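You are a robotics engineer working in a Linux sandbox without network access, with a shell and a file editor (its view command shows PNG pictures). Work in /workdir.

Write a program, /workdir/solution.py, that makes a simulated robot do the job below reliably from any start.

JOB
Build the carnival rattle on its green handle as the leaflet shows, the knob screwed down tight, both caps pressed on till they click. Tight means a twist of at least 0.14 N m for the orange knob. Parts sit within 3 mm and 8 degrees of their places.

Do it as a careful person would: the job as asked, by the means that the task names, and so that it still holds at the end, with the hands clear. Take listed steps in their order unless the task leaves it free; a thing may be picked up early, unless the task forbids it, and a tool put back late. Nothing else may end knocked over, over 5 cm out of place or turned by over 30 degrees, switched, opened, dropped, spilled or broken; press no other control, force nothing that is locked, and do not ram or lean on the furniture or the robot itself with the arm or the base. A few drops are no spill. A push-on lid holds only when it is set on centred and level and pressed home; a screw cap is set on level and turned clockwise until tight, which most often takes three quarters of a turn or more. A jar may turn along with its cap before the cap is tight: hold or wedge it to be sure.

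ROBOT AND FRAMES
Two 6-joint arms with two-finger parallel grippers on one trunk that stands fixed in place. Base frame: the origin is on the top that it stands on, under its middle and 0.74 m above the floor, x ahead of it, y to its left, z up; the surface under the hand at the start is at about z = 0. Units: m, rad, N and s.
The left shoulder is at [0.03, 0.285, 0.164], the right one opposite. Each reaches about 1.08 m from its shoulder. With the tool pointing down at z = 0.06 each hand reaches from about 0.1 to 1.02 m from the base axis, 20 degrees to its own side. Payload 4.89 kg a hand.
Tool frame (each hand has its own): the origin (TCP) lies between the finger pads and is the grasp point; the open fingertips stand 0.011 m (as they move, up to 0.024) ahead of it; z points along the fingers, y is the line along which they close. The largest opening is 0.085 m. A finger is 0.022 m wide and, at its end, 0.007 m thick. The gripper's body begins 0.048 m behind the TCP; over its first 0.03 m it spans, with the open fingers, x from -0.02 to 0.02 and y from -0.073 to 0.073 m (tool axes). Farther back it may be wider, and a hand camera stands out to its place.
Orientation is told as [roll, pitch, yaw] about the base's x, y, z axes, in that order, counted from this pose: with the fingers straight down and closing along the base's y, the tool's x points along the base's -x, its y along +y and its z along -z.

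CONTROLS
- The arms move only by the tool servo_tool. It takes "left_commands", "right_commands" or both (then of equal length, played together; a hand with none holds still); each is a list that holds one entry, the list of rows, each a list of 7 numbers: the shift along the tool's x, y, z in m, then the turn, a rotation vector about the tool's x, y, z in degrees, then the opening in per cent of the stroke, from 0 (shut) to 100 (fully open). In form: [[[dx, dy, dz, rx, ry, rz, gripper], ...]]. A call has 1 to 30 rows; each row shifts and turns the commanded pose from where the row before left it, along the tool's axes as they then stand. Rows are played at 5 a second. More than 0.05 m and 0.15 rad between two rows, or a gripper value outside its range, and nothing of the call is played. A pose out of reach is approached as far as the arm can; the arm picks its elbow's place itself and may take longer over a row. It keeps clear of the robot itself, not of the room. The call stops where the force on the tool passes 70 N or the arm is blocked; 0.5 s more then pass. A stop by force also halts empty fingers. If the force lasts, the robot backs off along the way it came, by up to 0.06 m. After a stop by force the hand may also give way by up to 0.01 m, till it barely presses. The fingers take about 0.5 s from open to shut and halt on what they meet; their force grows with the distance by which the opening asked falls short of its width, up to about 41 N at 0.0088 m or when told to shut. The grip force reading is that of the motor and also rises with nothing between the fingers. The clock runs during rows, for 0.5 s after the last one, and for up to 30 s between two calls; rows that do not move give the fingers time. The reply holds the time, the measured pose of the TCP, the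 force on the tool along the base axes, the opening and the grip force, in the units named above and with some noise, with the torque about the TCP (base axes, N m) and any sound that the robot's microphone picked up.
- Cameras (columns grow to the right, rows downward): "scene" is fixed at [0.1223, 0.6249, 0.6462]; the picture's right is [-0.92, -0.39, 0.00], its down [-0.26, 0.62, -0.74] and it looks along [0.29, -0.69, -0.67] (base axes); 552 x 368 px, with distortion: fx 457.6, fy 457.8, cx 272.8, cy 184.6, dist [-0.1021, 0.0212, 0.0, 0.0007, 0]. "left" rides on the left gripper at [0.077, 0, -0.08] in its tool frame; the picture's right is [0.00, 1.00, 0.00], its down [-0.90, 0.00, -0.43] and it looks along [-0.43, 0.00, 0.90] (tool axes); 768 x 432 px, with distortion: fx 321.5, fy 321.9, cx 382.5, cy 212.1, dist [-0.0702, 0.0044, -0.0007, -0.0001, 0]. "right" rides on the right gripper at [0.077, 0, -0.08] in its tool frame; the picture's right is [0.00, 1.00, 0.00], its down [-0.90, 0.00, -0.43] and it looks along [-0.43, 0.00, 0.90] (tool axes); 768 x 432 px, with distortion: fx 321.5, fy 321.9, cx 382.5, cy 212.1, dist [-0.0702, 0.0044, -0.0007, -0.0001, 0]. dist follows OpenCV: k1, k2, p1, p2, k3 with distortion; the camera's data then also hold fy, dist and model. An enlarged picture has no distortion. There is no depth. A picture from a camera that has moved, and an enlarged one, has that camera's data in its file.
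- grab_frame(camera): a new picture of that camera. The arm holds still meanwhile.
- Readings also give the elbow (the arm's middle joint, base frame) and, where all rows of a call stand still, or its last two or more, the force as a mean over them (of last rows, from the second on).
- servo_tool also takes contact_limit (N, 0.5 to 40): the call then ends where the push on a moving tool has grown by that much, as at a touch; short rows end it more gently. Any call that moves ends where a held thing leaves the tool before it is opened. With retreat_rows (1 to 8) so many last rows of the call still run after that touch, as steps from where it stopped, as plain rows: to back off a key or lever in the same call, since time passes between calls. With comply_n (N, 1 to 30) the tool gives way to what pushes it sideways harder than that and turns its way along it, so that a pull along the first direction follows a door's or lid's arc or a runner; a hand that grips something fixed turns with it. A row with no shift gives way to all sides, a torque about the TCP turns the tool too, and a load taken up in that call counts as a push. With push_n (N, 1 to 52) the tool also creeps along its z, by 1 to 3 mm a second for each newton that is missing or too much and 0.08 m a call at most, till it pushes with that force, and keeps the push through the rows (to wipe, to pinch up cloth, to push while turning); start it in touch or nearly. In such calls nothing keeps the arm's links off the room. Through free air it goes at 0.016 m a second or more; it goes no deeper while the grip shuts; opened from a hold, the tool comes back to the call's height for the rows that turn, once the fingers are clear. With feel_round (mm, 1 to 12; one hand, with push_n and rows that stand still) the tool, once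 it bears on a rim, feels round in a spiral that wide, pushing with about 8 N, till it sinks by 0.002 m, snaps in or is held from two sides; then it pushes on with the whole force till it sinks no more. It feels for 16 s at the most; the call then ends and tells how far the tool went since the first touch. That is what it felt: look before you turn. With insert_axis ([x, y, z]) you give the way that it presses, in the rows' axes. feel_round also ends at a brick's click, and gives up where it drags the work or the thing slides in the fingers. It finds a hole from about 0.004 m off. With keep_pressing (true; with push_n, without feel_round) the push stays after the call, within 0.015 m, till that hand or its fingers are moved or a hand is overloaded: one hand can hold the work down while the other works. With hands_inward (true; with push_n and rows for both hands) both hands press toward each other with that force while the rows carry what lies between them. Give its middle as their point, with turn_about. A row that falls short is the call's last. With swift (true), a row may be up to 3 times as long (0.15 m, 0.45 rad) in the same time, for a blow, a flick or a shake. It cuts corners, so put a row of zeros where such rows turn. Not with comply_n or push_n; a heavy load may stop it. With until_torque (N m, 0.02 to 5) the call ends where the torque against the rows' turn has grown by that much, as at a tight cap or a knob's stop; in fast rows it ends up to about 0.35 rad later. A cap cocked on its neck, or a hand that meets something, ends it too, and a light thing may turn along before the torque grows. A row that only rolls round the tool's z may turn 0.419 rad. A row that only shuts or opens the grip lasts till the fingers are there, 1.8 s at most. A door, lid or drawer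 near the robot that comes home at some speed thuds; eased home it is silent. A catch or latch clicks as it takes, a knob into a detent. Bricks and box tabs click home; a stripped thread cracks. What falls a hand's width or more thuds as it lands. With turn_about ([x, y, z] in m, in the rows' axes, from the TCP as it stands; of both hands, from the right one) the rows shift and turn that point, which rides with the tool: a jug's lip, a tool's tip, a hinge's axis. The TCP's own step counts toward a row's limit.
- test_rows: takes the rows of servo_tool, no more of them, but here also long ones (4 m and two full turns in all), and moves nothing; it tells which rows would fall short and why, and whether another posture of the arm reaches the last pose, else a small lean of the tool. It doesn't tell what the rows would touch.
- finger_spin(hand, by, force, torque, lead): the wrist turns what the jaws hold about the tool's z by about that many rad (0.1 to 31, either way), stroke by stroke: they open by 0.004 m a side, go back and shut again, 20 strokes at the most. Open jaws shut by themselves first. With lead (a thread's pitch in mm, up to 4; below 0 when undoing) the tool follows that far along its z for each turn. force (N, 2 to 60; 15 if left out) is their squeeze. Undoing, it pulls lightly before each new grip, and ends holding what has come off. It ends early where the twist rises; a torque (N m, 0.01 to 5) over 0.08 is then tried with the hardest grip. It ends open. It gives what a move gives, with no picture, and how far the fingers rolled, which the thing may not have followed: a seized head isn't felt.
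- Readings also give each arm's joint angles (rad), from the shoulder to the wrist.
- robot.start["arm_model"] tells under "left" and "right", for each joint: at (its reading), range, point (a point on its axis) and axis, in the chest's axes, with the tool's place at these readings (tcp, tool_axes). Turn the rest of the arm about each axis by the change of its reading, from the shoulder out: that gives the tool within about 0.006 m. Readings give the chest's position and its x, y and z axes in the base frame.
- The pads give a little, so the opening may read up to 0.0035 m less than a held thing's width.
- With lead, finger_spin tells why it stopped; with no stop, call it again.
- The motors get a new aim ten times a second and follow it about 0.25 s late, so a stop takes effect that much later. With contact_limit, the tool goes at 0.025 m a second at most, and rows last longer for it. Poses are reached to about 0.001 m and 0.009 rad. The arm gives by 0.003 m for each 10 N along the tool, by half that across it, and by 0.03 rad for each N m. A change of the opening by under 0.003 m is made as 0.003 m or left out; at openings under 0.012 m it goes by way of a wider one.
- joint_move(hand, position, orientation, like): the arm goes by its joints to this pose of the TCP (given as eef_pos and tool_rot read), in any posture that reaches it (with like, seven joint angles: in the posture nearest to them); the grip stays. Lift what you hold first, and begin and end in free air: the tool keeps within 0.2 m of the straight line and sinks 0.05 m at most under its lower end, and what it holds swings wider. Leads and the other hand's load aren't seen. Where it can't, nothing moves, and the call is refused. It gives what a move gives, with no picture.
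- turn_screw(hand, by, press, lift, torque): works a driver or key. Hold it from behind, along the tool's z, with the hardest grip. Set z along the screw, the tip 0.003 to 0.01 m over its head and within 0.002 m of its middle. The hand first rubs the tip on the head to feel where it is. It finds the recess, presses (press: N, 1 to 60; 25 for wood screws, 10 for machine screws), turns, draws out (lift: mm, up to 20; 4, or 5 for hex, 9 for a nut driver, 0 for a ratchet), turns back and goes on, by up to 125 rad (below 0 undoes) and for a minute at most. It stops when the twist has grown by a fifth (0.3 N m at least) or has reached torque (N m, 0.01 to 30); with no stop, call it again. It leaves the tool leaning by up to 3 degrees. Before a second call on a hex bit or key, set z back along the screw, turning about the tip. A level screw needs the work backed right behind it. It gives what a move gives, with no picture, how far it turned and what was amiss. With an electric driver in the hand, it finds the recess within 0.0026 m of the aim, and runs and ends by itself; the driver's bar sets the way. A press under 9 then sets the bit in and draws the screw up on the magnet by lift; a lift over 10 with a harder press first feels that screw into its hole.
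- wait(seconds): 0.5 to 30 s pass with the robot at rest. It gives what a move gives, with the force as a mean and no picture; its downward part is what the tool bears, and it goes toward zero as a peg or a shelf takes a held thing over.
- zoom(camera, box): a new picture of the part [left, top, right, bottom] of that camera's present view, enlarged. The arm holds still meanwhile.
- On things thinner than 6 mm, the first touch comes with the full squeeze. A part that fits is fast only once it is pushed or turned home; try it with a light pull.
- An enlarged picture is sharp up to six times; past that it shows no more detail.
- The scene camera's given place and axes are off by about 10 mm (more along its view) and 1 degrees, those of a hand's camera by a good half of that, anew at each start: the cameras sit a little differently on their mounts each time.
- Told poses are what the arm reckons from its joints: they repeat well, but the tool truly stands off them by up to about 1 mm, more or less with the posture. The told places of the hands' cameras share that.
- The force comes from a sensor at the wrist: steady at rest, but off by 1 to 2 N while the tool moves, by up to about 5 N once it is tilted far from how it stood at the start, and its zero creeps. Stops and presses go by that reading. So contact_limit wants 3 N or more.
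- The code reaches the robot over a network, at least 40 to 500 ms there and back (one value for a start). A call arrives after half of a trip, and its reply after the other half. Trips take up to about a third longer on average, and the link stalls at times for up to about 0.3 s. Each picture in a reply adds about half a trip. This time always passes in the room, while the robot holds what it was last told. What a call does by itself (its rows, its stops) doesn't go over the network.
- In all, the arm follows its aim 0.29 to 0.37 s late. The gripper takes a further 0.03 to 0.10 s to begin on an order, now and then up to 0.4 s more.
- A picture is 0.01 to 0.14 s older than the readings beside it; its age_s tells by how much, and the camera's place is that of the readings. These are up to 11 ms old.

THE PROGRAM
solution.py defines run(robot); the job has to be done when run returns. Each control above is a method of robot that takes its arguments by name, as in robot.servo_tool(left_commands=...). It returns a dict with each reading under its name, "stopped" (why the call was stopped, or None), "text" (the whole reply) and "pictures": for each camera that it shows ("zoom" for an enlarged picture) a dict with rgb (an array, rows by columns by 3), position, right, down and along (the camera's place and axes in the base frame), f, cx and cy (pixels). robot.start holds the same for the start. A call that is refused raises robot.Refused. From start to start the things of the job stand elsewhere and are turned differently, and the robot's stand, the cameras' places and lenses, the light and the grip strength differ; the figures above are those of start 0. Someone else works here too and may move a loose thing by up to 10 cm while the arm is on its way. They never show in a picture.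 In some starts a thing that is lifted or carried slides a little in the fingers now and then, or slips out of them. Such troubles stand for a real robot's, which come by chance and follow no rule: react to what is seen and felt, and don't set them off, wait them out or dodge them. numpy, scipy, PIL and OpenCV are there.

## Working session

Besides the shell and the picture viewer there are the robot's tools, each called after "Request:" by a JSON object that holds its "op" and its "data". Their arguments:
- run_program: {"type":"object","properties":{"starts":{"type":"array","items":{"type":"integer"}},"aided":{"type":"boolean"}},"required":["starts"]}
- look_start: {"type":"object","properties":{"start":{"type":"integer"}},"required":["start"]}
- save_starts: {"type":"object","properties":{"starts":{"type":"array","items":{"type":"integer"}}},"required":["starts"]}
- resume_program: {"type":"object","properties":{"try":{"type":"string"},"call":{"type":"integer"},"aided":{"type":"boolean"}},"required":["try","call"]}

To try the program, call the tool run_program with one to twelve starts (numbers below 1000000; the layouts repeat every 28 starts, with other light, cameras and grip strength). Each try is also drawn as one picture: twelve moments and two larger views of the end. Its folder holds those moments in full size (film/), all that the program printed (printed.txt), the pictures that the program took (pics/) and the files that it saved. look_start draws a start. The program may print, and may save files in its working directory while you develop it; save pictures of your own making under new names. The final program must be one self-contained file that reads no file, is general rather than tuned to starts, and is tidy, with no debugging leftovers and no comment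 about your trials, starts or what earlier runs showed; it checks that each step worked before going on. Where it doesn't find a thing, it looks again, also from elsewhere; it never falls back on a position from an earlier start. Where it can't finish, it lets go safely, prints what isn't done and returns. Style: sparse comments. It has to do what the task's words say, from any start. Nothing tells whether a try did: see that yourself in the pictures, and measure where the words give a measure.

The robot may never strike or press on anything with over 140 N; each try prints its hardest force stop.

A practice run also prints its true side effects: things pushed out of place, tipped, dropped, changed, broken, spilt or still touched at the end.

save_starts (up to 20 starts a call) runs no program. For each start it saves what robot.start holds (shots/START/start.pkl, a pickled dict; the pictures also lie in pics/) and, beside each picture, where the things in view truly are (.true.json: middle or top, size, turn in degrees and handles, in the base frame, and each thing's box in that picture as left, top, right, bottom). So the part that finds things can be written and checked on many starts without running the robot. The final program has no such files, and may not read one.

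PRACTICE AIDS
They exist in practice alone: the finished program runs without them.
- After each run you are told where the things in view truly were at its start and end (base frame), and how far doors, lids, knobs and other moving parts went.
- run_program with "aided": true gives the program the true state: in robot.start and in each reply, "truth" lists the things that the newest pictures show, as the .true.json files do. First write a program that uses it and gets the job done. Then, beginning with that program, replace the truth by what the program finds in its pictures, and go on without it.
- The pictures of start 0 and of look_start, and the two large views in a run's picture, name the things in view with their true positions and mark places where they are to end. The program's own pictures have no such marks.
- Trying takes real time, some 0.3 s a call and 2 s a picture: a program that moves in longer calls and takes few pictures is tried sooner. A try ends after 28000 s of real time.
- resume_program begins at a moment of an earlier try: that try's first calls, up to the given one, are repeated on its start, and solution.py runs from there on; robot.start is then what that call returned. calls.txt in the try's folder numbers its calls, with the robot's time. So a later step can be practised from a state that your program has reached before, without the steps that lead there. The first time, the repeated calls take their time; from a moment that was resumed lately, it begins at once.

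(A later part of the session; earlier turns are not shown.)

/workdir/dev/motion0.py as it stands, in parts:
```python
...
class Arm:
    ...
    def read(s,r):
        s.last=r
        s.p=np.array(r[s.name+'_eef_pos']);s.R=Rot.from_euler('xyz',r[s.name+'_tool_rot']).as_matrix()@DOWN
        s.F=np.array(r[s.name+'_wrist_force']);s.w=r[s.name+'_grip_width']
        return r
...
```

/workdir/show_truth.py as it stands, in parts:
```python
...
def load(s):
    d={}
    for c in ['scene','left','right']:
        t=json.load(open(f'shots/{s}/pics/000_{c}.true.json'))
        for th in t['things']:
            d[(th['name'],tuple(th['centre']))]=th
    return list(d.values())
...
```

View /tmp/m.png

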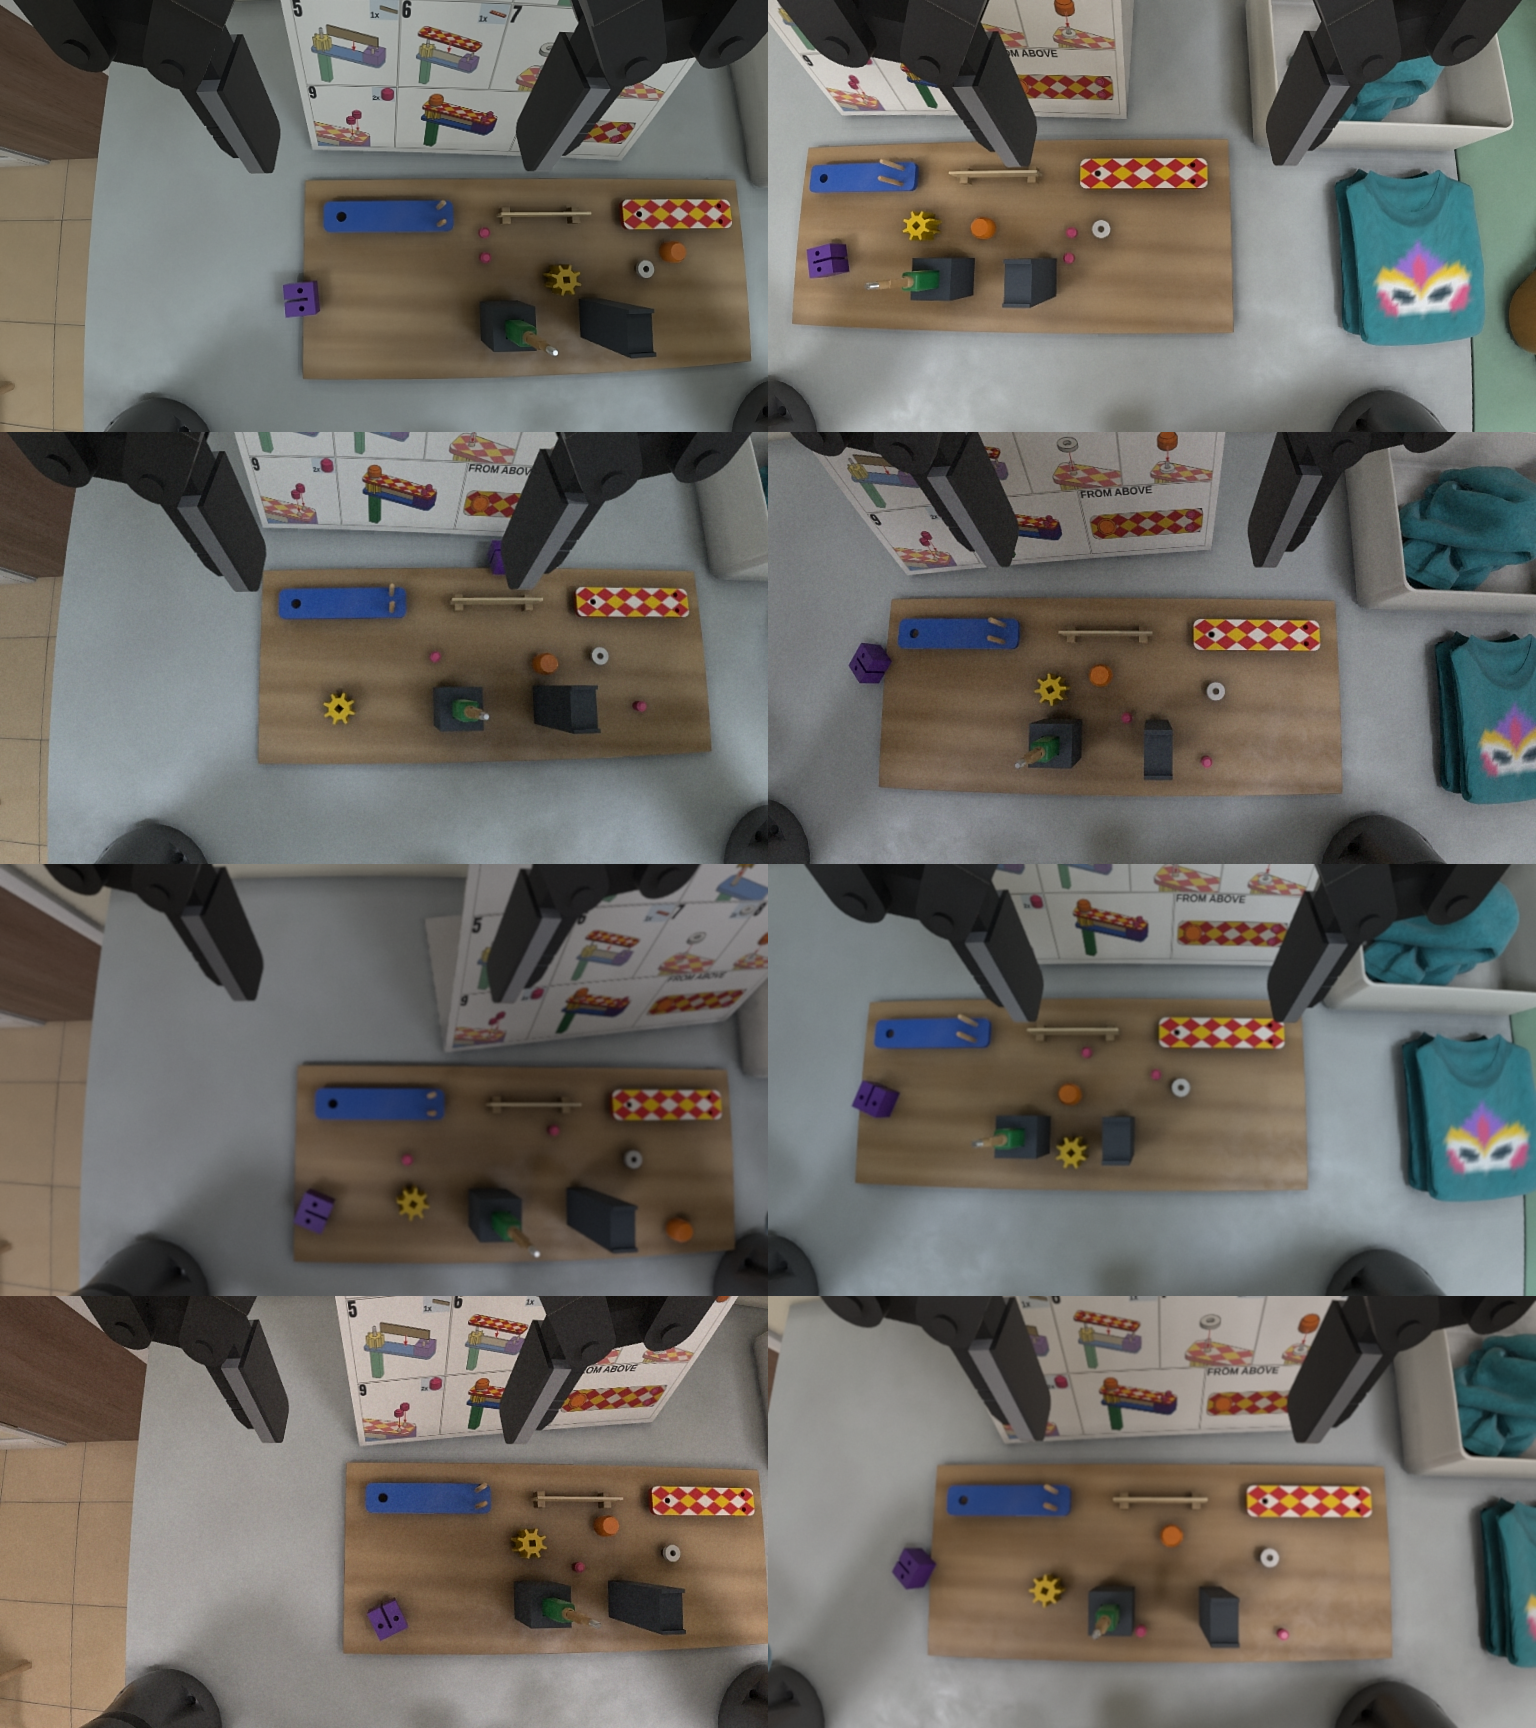

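```bash
mkdir -p /workdir/src; cd /workdir; cat > src/a_geometry.py <<'E'
"""Builds the carnival rattle: handle, blue plate, cog, block, tongue, checked plate, washer, knob, caps."""
import cv2
import numpy as np
from scipy.spatial.transform import Rotation

MM = 0.001
DEG = np.pi / 180
UP = np.array([0.0, 0.0, 1.0])


# ---------------------------------------------------------------- poses

def rotv(v):
    return Rotation.from_rotvec(v).as_matrix()


def logr(R):
    return Rotation.from_matrix(R[:3, :3]).as_rotvec()


def pose(p=(0, 0, 0), R=None, yaw=0.0):
    T = np.eye(4)
    T[:3, :3] = rotv(UP * yaw) if R is None else R
    T[:3, 3] = p
    return T


def inv(T):
    return pose(-T[:3, :3].T @ T[:3, 3], T[:3, :3].T)


def apply(T, P):
    return np.asarray(P, float) @ T[:3, :3].T + T[:3, 3]


def nudged(T, d):
    """T shifted by d[:3] and turned about its own origin by d[3:], both in the outer axes."""
    return pose(T[:3, 3] + d[:3], rotv(d[3:6]) @ T[:3, :3])


def shifted(T, v):
    return pose(T[:3, 3] + v, T[:3, :3])


def offset(A, B):
    return np.r_[A[:3, 3] - B[:3, 3], logr(A[:3, :3] @ B[:3, :3].T)]


def yaw_of(T):
    return np.arctan2(T[1, 0], T[0, 0])


def wrap(a, period=2 * np.pi):
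    return (a + period / 2) % period - period / 2


def unit(v):
    return v / np.maximum(np.linalg.norm(v, axis=-1, keepdims=True), 1e-12)


def angle(a, b):
    return np.arccos(np.clip(unit(a) @ unit(b), -1, 1))


# ---------------------------------------------------------------- shapes (sizes in mm)

def circle(d, at=(0, 0), n=32, turn=0.0):
    a = turn + np.arange(n) * 2 * np.pi / n
    return np.c_[np.cos(a), np.sin(a)] * d / 2 + at


def rect(lx, ly, at=(0, 0), r=0.0):
    signs = np.array([[1, 1], [-1, 1], [-1, -1], [1, -1]])
    if not r:
        return signs * [lx / 2, ly / 2] + at
    arcs = [np.linspace(k, k + 1, 7) * np.pi / 2 for k in range(4)]
    return np.vstack([s * [lx / 2 - r, ly / 2 - r] + r * np.c_[np.cos(a), np.sin(a)]
                      for s, a in zip(signs, arcs)]) + at


class Solid:
    """An outline drawn up along z through (height, scale) levels, with straight holes."""

    def __init__(self, outline, levels, tint=None, holes=(), step=1.0, lines=(), edges=True):
        outline = np.asarray(outline, float) * MM
        self.mid = (outline.min(0) + outline.max(0)) / 2
        self.outline = outline - self.mid
        self.holes = [np.asarray(h, float)[::-1] * MM - self.mid for h in holes]
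        levels = np.array([l if np.ndim(l) else (l, 1.0) for l in levels], float)
        self.z, self.scale = levels[:, 0] * MM, levels[:, 1]
        self.lo = np.r_[self.mid + self.outline.min(0), self.z[0]]
        self.hi = np.r_[self.mid + self.outline.max(0), self.z[-1]]
        self.tint, self.step, self.lines, self.has_edges = tint, step * MM, lines, edges
        self.plain_box = len(outline) == 4 and not self.holes and np.all(self.scale == 1)
        self.field = None

    def distance(self, P):
        if self.plain_box:
            q = np.abs(P - (self.lo + self.hi) / 2) - (self.hi - self.lo) / 2
            return np.linalg.norm(np.maximum(q, 0), axis=-1) + np.minimum(q.max(-1), 0)
        if self.field is None:
            self.cell = max(0.1 * MM, np.ptp(self.outline, axis=0).max() / 900)
            self.half = self.outline.max(0) + 8 * MM
            mask = np.zeros((2 * self.half[::-1] / self.cell).astype(int) + 2, np.uint8)
            cv2.fillPoly(mask, [np.round((c + self.half) / self.cell * 16).astype(np.int32)
                                for c in [self.outline] + self.holes], 1, shift=4)
            self.field = (cv2.distanceTransform(1 - mask, cv2.DIST_L2, 5)
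                          - cv2.distanceTransform(mask, cv2.DIST_L2, 5) + mask) * self.cell
        s = np.interp(P[..., 2], self.z, self.scale)
        q = (P[..., :2] - self.mid) / s[..., None]
        inside = np.clip(q, -self.half, self.half)
        i = np.round((inside + self.half) / self.cell).astype(int)
        flat = (self.field[i[..., 1], i[..., 0]] + np.linalg.norm(q - inside, axis=-1)) * s
        tall = np.maximum(self.z[0] - P[..., 2], P[..., 2] - self.z[-1])
        return np.hypot(np.maximum(flat, 0), np.maximum(tall, 0)) + np.minimum(np.maximum(flat, tall), 0)

    def blocks(self, P, eye):
        """Which of the points P this solid hides from the eye."""
        ray = eye - P
        ray = np.where(np.abs(ray) < 1e-9, 1e-9, ray)
        a, b = (self.lo - P) / ray, (self.hi - P) / ray
        t0, t1 = np.maximum(np.minimum(a, b).max(1), 0), np.minimum(np.maximum(a, b).min(1), 1)
        hit = np.flatnonzero(t1 > t0)
        out = np.zeros(len(P), bool)
        t = t0[hit, None] + (t1 - t0)[hit, None] * np.linspace(0.02, 0.98, 40)
        out[hit] = (self.distance(P[hit, None] + t[..., None] * ray[hit, None]) < -0.12 * MM).any(1)
        return out

    def edges(self):
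        """Rows of: point, tangent, the normals of the two faces that meet there, kind (0 outer, 1 hole, 2 paint)."""
        out = []

        def add(a, b, n1, n2, kind):
            n = max(1, int(np.linalg.norm(b - a) / self.step + 0.37))
            for t in (np.arange(n) + 0.5) / n:
                out.append(np.r_[a + t * (b - a), unit(b - a), n1, n2, kind])

        for k, loop in enumerate([self.outline] + self.holes):
            levels = [(self.z[0], 1), (self.z[-1], 1)] if k else zip(self.z, self.scale)
            rings = [np.c_[loop * s + self.mid, np.full(len(loop), z)] for z, s in levels]
            faces = [unit(np.cross(np.roll(a, -1, 0) - a, b - a)) for a, b in zip(rings, rings[1:])]
            around = [np.tile(-UP, (len(loop), 1))] + faces + [np.tile(UP, (len(loop), 1))]
            for j, ring in enumerate(rings):
                for i in range(len(loop)):
                    add(ring[i - 1], ring[i], around[j][i - 1], around[j + 1][i - 1], min(k, 1))
                    if j:
                        add(rings[j - 1][i], ring[i], faces[j - 1][i - 1], faces[j - 1][i], min(k, 1))
        for a, b in self.lines:
            add(np.r_[np.multiply(a, MM), self.z[-1]], np.r_[np.multiply(b, MM), self.z[-1]], UP, UP, 2)
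        return np.array(out)


class Shape:
    def __init__(self, *solids):
        self.solids = solids
        rows = [(s.edges(), s.tint) for s in solids if s.has_edges]
        self.edges = np.vstack([e for e, _ in rows] + [np.zeros((0, 13))])
        self.tints = np.array([t or '' for e, t in rows for _ in e])
        self.points = self.edges[:, :3]
        self.lo = np.min([s.lo for s in solids], 0)
        self.hi = np.max([s.hi for s in solids], 0)
        self.corners = np.array([[x, y, z] for x in (self.lo[0], self.hi[0])
                                 for y in (self.lo[1], self.hi[1]) for z in (self.lo[2], self.hi[2])])

    def distance(self, P):
        return np.min([s.distance(P) for s in self.solids], 0)

    def blocks(self, P, eye):
        return np.any([s.blocks(P, eye) for s in self.solids], 0)
E
cat > dev/models_fit.py <<'E'
DIM=dict(bz=11.5,stx=44,sty=44,stz=51,px=120,pl=24,pw=48,pin=40,pz=96,lip=100,
 pL=160,pW=38,pT=6,pR=8,bh=12.5,bhx=-58,pinx=62,piny=10.5,pind=6,pinh=36,pintop=4.4,pinch=1.5,rh=8.2,rph=6.7,
 bl=36,bw=38,bt=24,slw=3.6,slx=10,blhx=2,blh=6.7,tl=113,tt=3,th=22,
 ct=17.9,ctw=2.6,cr=12,crw=4.6,csq=8.6,ch=24,wd=22,wh=8.3,wt=4,kd=28.8,ktop=22.8,kh=18,kch=5,cd=13,ctop=7.6,caph=12,cch=3,
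 cold=11.5,colz=102,sq=8,sqz=126,rd=7.6,rdz=136,md=6,mz=148,mtop=4,mch=1)
def build(d,which):
    class o: pass
    o=o();o.__dict__.update(d)
    if which=='rig': return Shape(
        Solid(rect(o.stx,o.sty),[o.bz,o.stz],'dark',step=2),
        Solid(rect(o.pl,o.pw,(o.px,0)),[o.bz,o.pz],'dark',step=2),
        *[Solid(rect(o.pl,(o.pw-o.pin)/2,(o.px,s*(o.pw+o.pin)/4)),[o.pz,o.lip],'dark',step=2) for s in(1,-1)],
        Solid(rect(20,20),[16,96],edges=False),Solid(rect(9,9),[96,148],edges=False))
    if which=='spindle': return Shape(
        Solid(rect(20,20),[16,96],edges=False),
        Solid(circle(o.cold,n=16),[96,o.colz],step=1),Solid(rect(o.sq,o.sq),[o.colz,o.sqz]),
        Solid(circle(o.rd),[o.sqz,o.rdz]),Solid(circle(o.md),[o.rdz,o.mz-o.mch,(o.mz,o.mtop/o.md)]))
    pl=rect(o.pL,o.pW,r=o.pR)
    if which=='blue': return Shape(Solid(pl,[-o.pT/2,o.pT/2],'blue',[circle(o.bh,(o.bhx,0))],step=2),
        *[Solid(circle(o.pind,(o.pinx,s*o.piny),n=24),[o.pT/2,o.pT/2+o.pinh-o.pinch,(o.pT/2+o.pinh,o.pintop/o.pind)]) for s in(1,-1)])
    if which=='red':
        lines=[((-o.pL/2+o.pL/6*(i+a),s*o.pW/4),(-o.pL/2+o.pL/6*(i+.5),s*o.pW/2*b)) for i in range(6) for s in(1,-1) for a in(0,1) for b in(0,1)]
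        return Shape(Solid(pl,[-o.pT/2,o.pT/2],None,[circle(o.rh,(o.bhx,0))]+[circle(o.rph,(o.pinx,s*o.piny)) for s in(1,-1)],step=2,lines=lines))
    if which=='block':
        a,b,s=o.bl/2,o.bw/2,o.slw/2
        return Shape(Solid([(a,b),(-a,b),(-a,s),(o.slx,s),(o.slx,-s),(-a,-s),(-a,-b),(a,-b)],[-o.bt/2,o.bt/2],'purple',[circle(o.blh,(o.blhx,k*o.piny)) for k in(1,-1)]))
    if which=='tongue': return Shape(Solid(rect(o.tl,o.tt),[-o.th/2,o.th/2]))
    if which=='cog':
        t=np.array([(o.cr,-o.crw/2,0),(o.ct,-o.ctw/2,0),(o.ct,o.ctw/2,0),(o.cr,o.crw/2,0)])
        return Shape(Solid(np.vstack([(t@rotv(UP*(k+.5)*np.pi/4).T)[:,:2] for k in range(8)]),[-o.ch/2,o.ch/2],'yellow',[rect(o.csq,o.csq)]))
    if which=='washer': return Shape(Solid(circle(o.wd,n=48),[-o.wt/2,o.wt/2],'white',[circle(o.wh)]))
    if which=='knob': return Shape(Solid(circle(o.kd,n=12,turn=np.pi/12),[-o.kh/2,o.kh/2-o.kch,(o.kh/2,o.ktop/o.kd)],'orange'))
    if which=='cap': return Shape(Solid(circle(o.cd,n=48),[-o.caph/2,o.caph/2-o.cch,(o.caph/2,o.ctop/o.cd)],'pink',step=.6))
E
cat > src/c_vision.py <<'E'


# ---------------------------------------------------------------- pictures

class View:
    """An enlarged (distortion-free) picture with the pose of its camera and what may hide things in it."""

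    def __init__(self, pic, T, balance=(1, 1, 1)):
        self.rgb = pic['rgb'].astype(np.float32)
        self.f, self.c = float(pic['f']), np.array([pic['cx'], pic['cy']], float)
        self.T, self.balance = T, np.asarray(balance, np.float32)
        self.size = np.array(self.rgb.shape[1::-1])
        self.smooth = cv2.GaussianBlur(self.rgb, (0, 0), 0.8)
        self.screens = []
        self.tints = {}

    def project(self, P):
        Q = apply(inv(self.T), P)
        return Q[..., :2] / np.maximum(Q[..., 2:], 1e-4) * self.f + self.c

    def onto(self, uv, z):
        ray = np.c_[(np.atleast_2d(uv) - self.c) / self.f, np.ones(len(np.atleast_2d(uv)))] @ self.T[:3, :3].T
        return self.T[:3, 3] + ray * ((z - self.T[2, 3]) / ray[:, 2:])

    def inside(self, uv, margin=3):
        return np.all((uv > margin) & (uv < self.size - 1 - margin), -1)

    def hidden(self, P, more=()):
        out = np.zeros(len(P), bool)
        for shape, T in list(more) + self.screens:
            out |= shape.blocks(apply(inv(T), P), apply(inv(T), self.T[:3, 3]))
        return out

    def tint(self, name):
        """How much each pixel looks like that colour, 0 to 1."""
        if name not in self.tints:
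            self.tints[name] = tint_map(cv2.GaussianBlur(self.rgb, (0, 0), 1.0) * self.balance, name)
        return self.tints[name]


def sample(image, uv):
    uv = uv.astype(np.float32)
    flat = uv.reshape(len(uv), -1, 2)
    got = cv2.remap(image, flat[..., 0], flat[..., 1], cv2.INTER_LINEAR, borderMode=cv2.BORDER_REPLICATE)
    return got.reshape(uv.shape[:-1] + image.shape[2:])


def seen_edges(view, shape, T):
    """The edge points of a shape that a view shows: index, pixel, outward normal, whether on the outline."""
    E, R = shape.edges, T[:3, :3]
    P = apply(T, E[:, :3])
    eye = unit(view.T[:3, 3] - P) @ R
    f1, f2 = np.sum(eye * E[:, 6:9], 1), np.sum(eye * E[:, 9:12], 1)
    rim = (f1 > 0) != (f2 > 0)
    crease = (f1 > 0) & (f2 > 0) & ((np.sum(E[:, 6:9] * E[:, 9:12], 1) < 0.88) | (E[:, 12] == 2))
    uv = view.project(P)
    along = view.project(P + E[:, 3:6] @ R.T * 1e-4) - uv
    steep = np.abs(np.sum(eye * E[:, 3:6], 1)) > 0.96
    i = np.flatnonzero((rim | crease) & ~steep & view.inside(uv))
    out = unit(E[i, 6:9] + E[i, 9:12]) @ R.T
    free = ~view.hidden(P[i] + out * 0.1 * MM, [(shape, T)])
    i, out = i[free], out[free]
    normal = unit(along[i])[:, ::-1] * [1, -1]
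    side = np.sum(normal * (view.project(P[i] + out * 1e-4) - uv[i]), 1)
    return i, uv[i], normal * np.where(side < 0, -1, 1)[:, None], rim[i]


def find_edges(view, uv, normal, tints, rim, reach):
    """Along each normal, the offset in pixels of the likeliest edge, and its weight."""
    s = np.arange(-reach - 4, reach + 5)
    line = uv[:, None] + s[None, :, None] * normal[:, None]
    across = normal[:, None, ::-1] * [1, -1]
    profile = np.mean([sample(view.smooth, line + k * across) for k in (-2, -1, 0, 1, 2)], 0)
    slope = np.linalg.norm(profile[:, 2:] - profile[:, :-2], axis=2)
    level = profile[:, 1:-1].mean(2) + 25
    strength = slope ** 2 / (slope ** 2 + (0.07 * level) ** 2)
    mid = slope[:, 3:-3]
    peak = (mid >= slope[:, 2:-4]) & (mid >= slope[:, 4:-2])
    score = strength[:, 3:-3] * peak
    for name in set(tints) - {''}:
        k = tints == name
        like = sample(view.tint(name), line[k])
        inner, outer = like[:, :-8], like[:, 8:]
        score[k] *= 0.15 + 0.85 * np.where(rim[k, None], inner, np.maximum(inner, outer))
    best = np.argmax(score * np.exp(-0.5 * (s[4:-4] / (0.6 * reach)) ** 2), 1)
    n = np.arange(len(uv))
    a, b, c = (slope[n, best + k] for k in (2, 3, 4))
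    return s[4:-4][best] + np.clip(0.5 * (a - c) / np.minimum(a - 2 * b + c, -1e-6), -0.5, 0.5), score[n, best]


def align(views, shape, place, sigma, reaches=(10, 6, 4, 3), x=None):
    """Finds the parameters x (prior: 0 +- sigma) at which place(x, k), the shape's pose in view k, fits the edges.

    Returns x and the share of the edges that lie where the fit has them."""
    sigma = np.asarray(sigma, float)
    x = np.zeros(len(sigma)) if x is None else x
    share = 0.0
    for reach in reaches:
        marks = []
        for k, view in enumerate(views):
            i, uv, normal, rim = seen_edges(view, shape, place(x, k))
            if len(i):
                shift, weight = find_edges(view, uv, normal, shape.tints[i], rim, reach)
                marks.append((k, shape.points[i], normal, uv + shift[:, None] * normal, weight))
        if not marks:
            return x, 0.0

        def misfit(y):
            return np.concatenate([np.sum((views[k].project(apply(place(y, k), P)) - goal) * normal, 1)
                                   for k, P, normal, goal, _ in marks])

        weight = np.concatenate([m[4] for m in marks])
        r = misfit(x)
        J = np.array([(misfit(x + 1e-6 * e) - r) / 1e-6 for e in np.eye(len(x))]).T
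        step = np.zeros(len(x))
        for scale in np.geomspace(0.6 * reach, 0.2 * reach, 6):
            w = 0.3 * weight / (1 + ((r + J @ step) / scale) ** 2) ** 2
            step = -np.linalg.solve(J.T @ (w[:, None] * J) + np.diag(sigma ** -2), J.T @ (w * r) + x / sigma ** 2)
        x = x + step
        share = np.mean((np.abs(misfit(x)) < 1.5) & (weight > 0.2))
    return x, share


def edge_votes(view, shrink, tint):
    """For 16 directions, how much each pixel of the shrunk picture looks like such an edge of that colour."""
    key = (shrink, tint)
    if key not in view.tints:
        def small(image):
            return cv2.resize(image, None, fx=1 / shrink, fy=1 / shrink, interpolation=cv2.INTER_AREA)
        image = cv2.GaussianBlur(small(view.rgb), (0, 0), 0.7)
        gx, gy = (cv2.Sobel(image, cv2.CV_32F, *d, scale=0.25) for d in ((1, 0), (0, 1)))
        xx, xy, yy = (gx * gx).sum(2), (gx * gy).sum(2), (gy * gy).sum(2)
        floor = (0.09 * (image.mean(2) + 25)) ** 2
        maps = []
        for a in np.arange(16) * np.pi / 8:
            c, s = np.cos(a), np.sin(a)
            vote = ((c * c * xx + 2 * c * s * xy + s * s * yy) / (xx + yy + floor)) ** 2
            if tint:
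                like = small(view.tint(tint))
                vote *= 0.15 + 0.85 * cv2.warpAffine(like, np.array([[1, 0, 2 * c], [0, 1, 2 * s]]), like.shape[::-1])
            maps.append(vote)
        view.tints[key] = np.array(maps, np.float32)
    return view.tints[key]


def search(view, shape, guesses, radius):
    """Slides each guessed pose level by up to radius over the picture; returns (score, pose), best first."""
    found = []
    for T in guesses:
        i, uv, normal, _ = seen_edges(view, shape, T)
        if len(i) < 12:
            continue
        span = radius * view.f / np.linalg.norm(T[:3, 3] - view.T[:3, 3])
        shrink = int(np.clip(np.ceil(span / 30), 1, 4))
        n = int(np.ceil(span / shrink))
        keep = np.linspace(0, len(i) - 1, min(len(i), 250)).astype(int)
        total = np.zeros((2 * n + 1, 2 * n + 1), np.float32)
        for j in keep:
            votes = edge_votes(view, shrink, shape.tints[i[j]])
            vote = votes[int(np.round(np.arctan2(normal[j, 1], normal[j, 0]) * 8 / np.pi)) % 16]
            u, v = np.round((uv[j] + 0.5) / shrink - 0.5).astype(int)
            u0, v0 = max(u - n, 0), max(v - n, 0)
            patch = vote[v0:v + n + 1, u0:u + n + 1]
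            total[v0 - v + n:, u0 - u + n:][:patch.shape[0], :patch.shape[1]] += patch
        v, u = np.unravel_index(np.argmax(total), total.shape)
        mid = apply(T, shape.points[i].mean(0))
        move = view.onto(view.project(mid) + np.array([u - n, v - n]) * shrink, mid[2])[0] - mid
        found.append((total[v, u] / len(keep), shifted(T, move)))
    return sorted(found, key=lambda f: -f[0])


def refine(views, shape, T, sigma, reaches=(8, 5, 3, 3)):
    x, share = align(views, shape, lambda x, k: nudged(T, x), sigma, reaches)
    return nudged(T, x), share
E
cat > dev/lib.py <<'E'
import pickle,glob,sys,os
_here='/workdir/'
for _f in ['src/a_geometry.py','dev/models_fit.py','src/c_vision.py']: exec(open(_here+_f).read())
np.set_printoptions(suppress=True,linewidth=200,precision=2)
def tint_map(rgb,name): return np.ones(rgb.shape[:2],np.float32)
def told(p):
    U,_,V=np.linalg.svd(np.stack([p[k] for k in('right','down','along')],1));return pose(p['position'],U@V)
def overlay(view,items,scale=1):
    im=np.clip(view.rgb*1.3,0,255).astype(np.uint8)
    if scale!=1: im=cv2.resize(im,None,fx=scale,fy=scale,interpolation=cv2.INTER_CUBIC)
    for shape,T in items:
        i,uv,n,rim=seen_edges(view,shape,T)
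        for (u,v),r in zip((uv+.5)*scale-.5,rim): cv2.circle(im,(int(u*16),int(v*16)),14,(0,255,0) if r else (0,255,255),-1,cv2.LINE_AA,4)
    return im
def save(ims,cols=2,out='/tmp/m.png'):
    ims=list(ims)
    H=max(i.shape[0] for i in ims);W=max(i.shape[1] for i in ims)
    ims=[np.pad(i,((0,H-i.shape[0]),(0,W-i.shape[1]),(0,0))) for i in ims]
    while len(ims)%cols: ims.append(ims[0]*0)
    cv2.imwrite(out,np.vstack([np.hstack(ims[i:i+cols]) for i in range(0,len(ims),cols)])[...,::-1])
E
cat > dev/cal1.py <<'E'
exec(open('/workdir/dev/lib.py').read())
import time
D=pickle.load(open('runs/008_start0/log.pkl','rb'))
rig=build(DIM,'rig');T0=pose(D['H'],yaw=-np.pi/2)
V=[View(l['pic'],told(l['pic'])) for l in D['log'] if l['tag']=='cal' and l['arm']=='left']
ims=[]
for v in V:
    t=time.time();sc,T=search(v,rig,[T0],0.015)[0]
    T,sh=refine([v],rig,T,[.01]*3+[.02]*3);print(sc,sh,offset(T,T0)*1e3,time.time()-t)
    ims.append(overlay(v,[(rig,T)]))
save(ims[1:])
E
python3 dev/cal1.py
```

```text
0.37996265 0.5137931034482759 [  9.83  -3.    -7.06  -1.16 -25.77 -11.15] 0.09917354583740234
0.29209557 0.4183168316831683 [ -6.88  -6.73   0.69 -18.16  -0.27  11.72] 0.04020118713378906
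0.38101128 0.5489614243323442 [ -5.15  10.94   1.38  -1.99  -0.35 -14.26] 0.09575223922729492
0.36794627 0.71875 [-11.01   7.37   5.56   6.33  14.37 -10.43] 0.09244370460510254
0.33735028 0.35344827586206895 [-13.95 -10.11  -1.99 -21.97  30.25  -0.43] 0.03211092948913574
```

View /tmp/m.png

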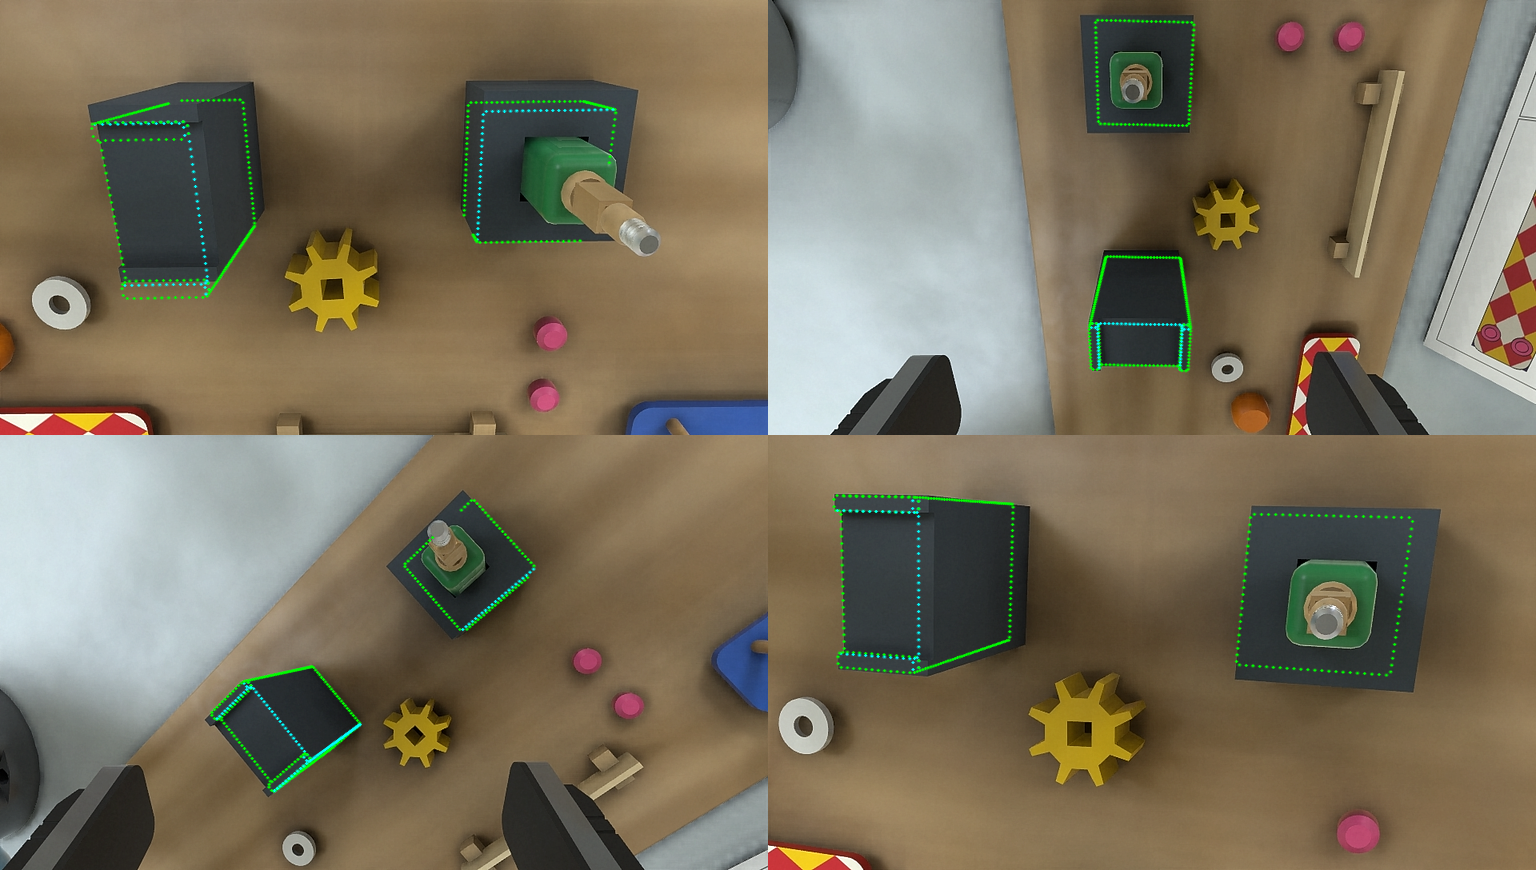

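```bash
cd /workdir; ls; ls dev src runs; wc -l src/* dev/*.py
```

```text
dev
pics
runs
shots
show_truth.py
solution.py
src
start0
dev:
an1.py
an2.py
an3.py
base0.py
cal1.py
lib.py
models_fit.py
mont.py
motion0.py

runs:
003_start0
004_start0
005_start0
006_start0
007_start1
007_start2
008_start0
008_start1
008_start2
008_start24
008_start25
008_start5
008_start6
008_start9

src:
a_geometry.py
c_vision.py
  169 src/a_geometry.py
  174 src/c_vision.py
   15 dev/an1.py
   18 dev/an2.py
   17 dev/an3.py
   55 dev/base0.py
   11 dev/cal1.py
   20 dev/lib.py
   33 dev/models_fit.py
   17 dev/mont.py
   56 dev/motion0.py
  585 total
```

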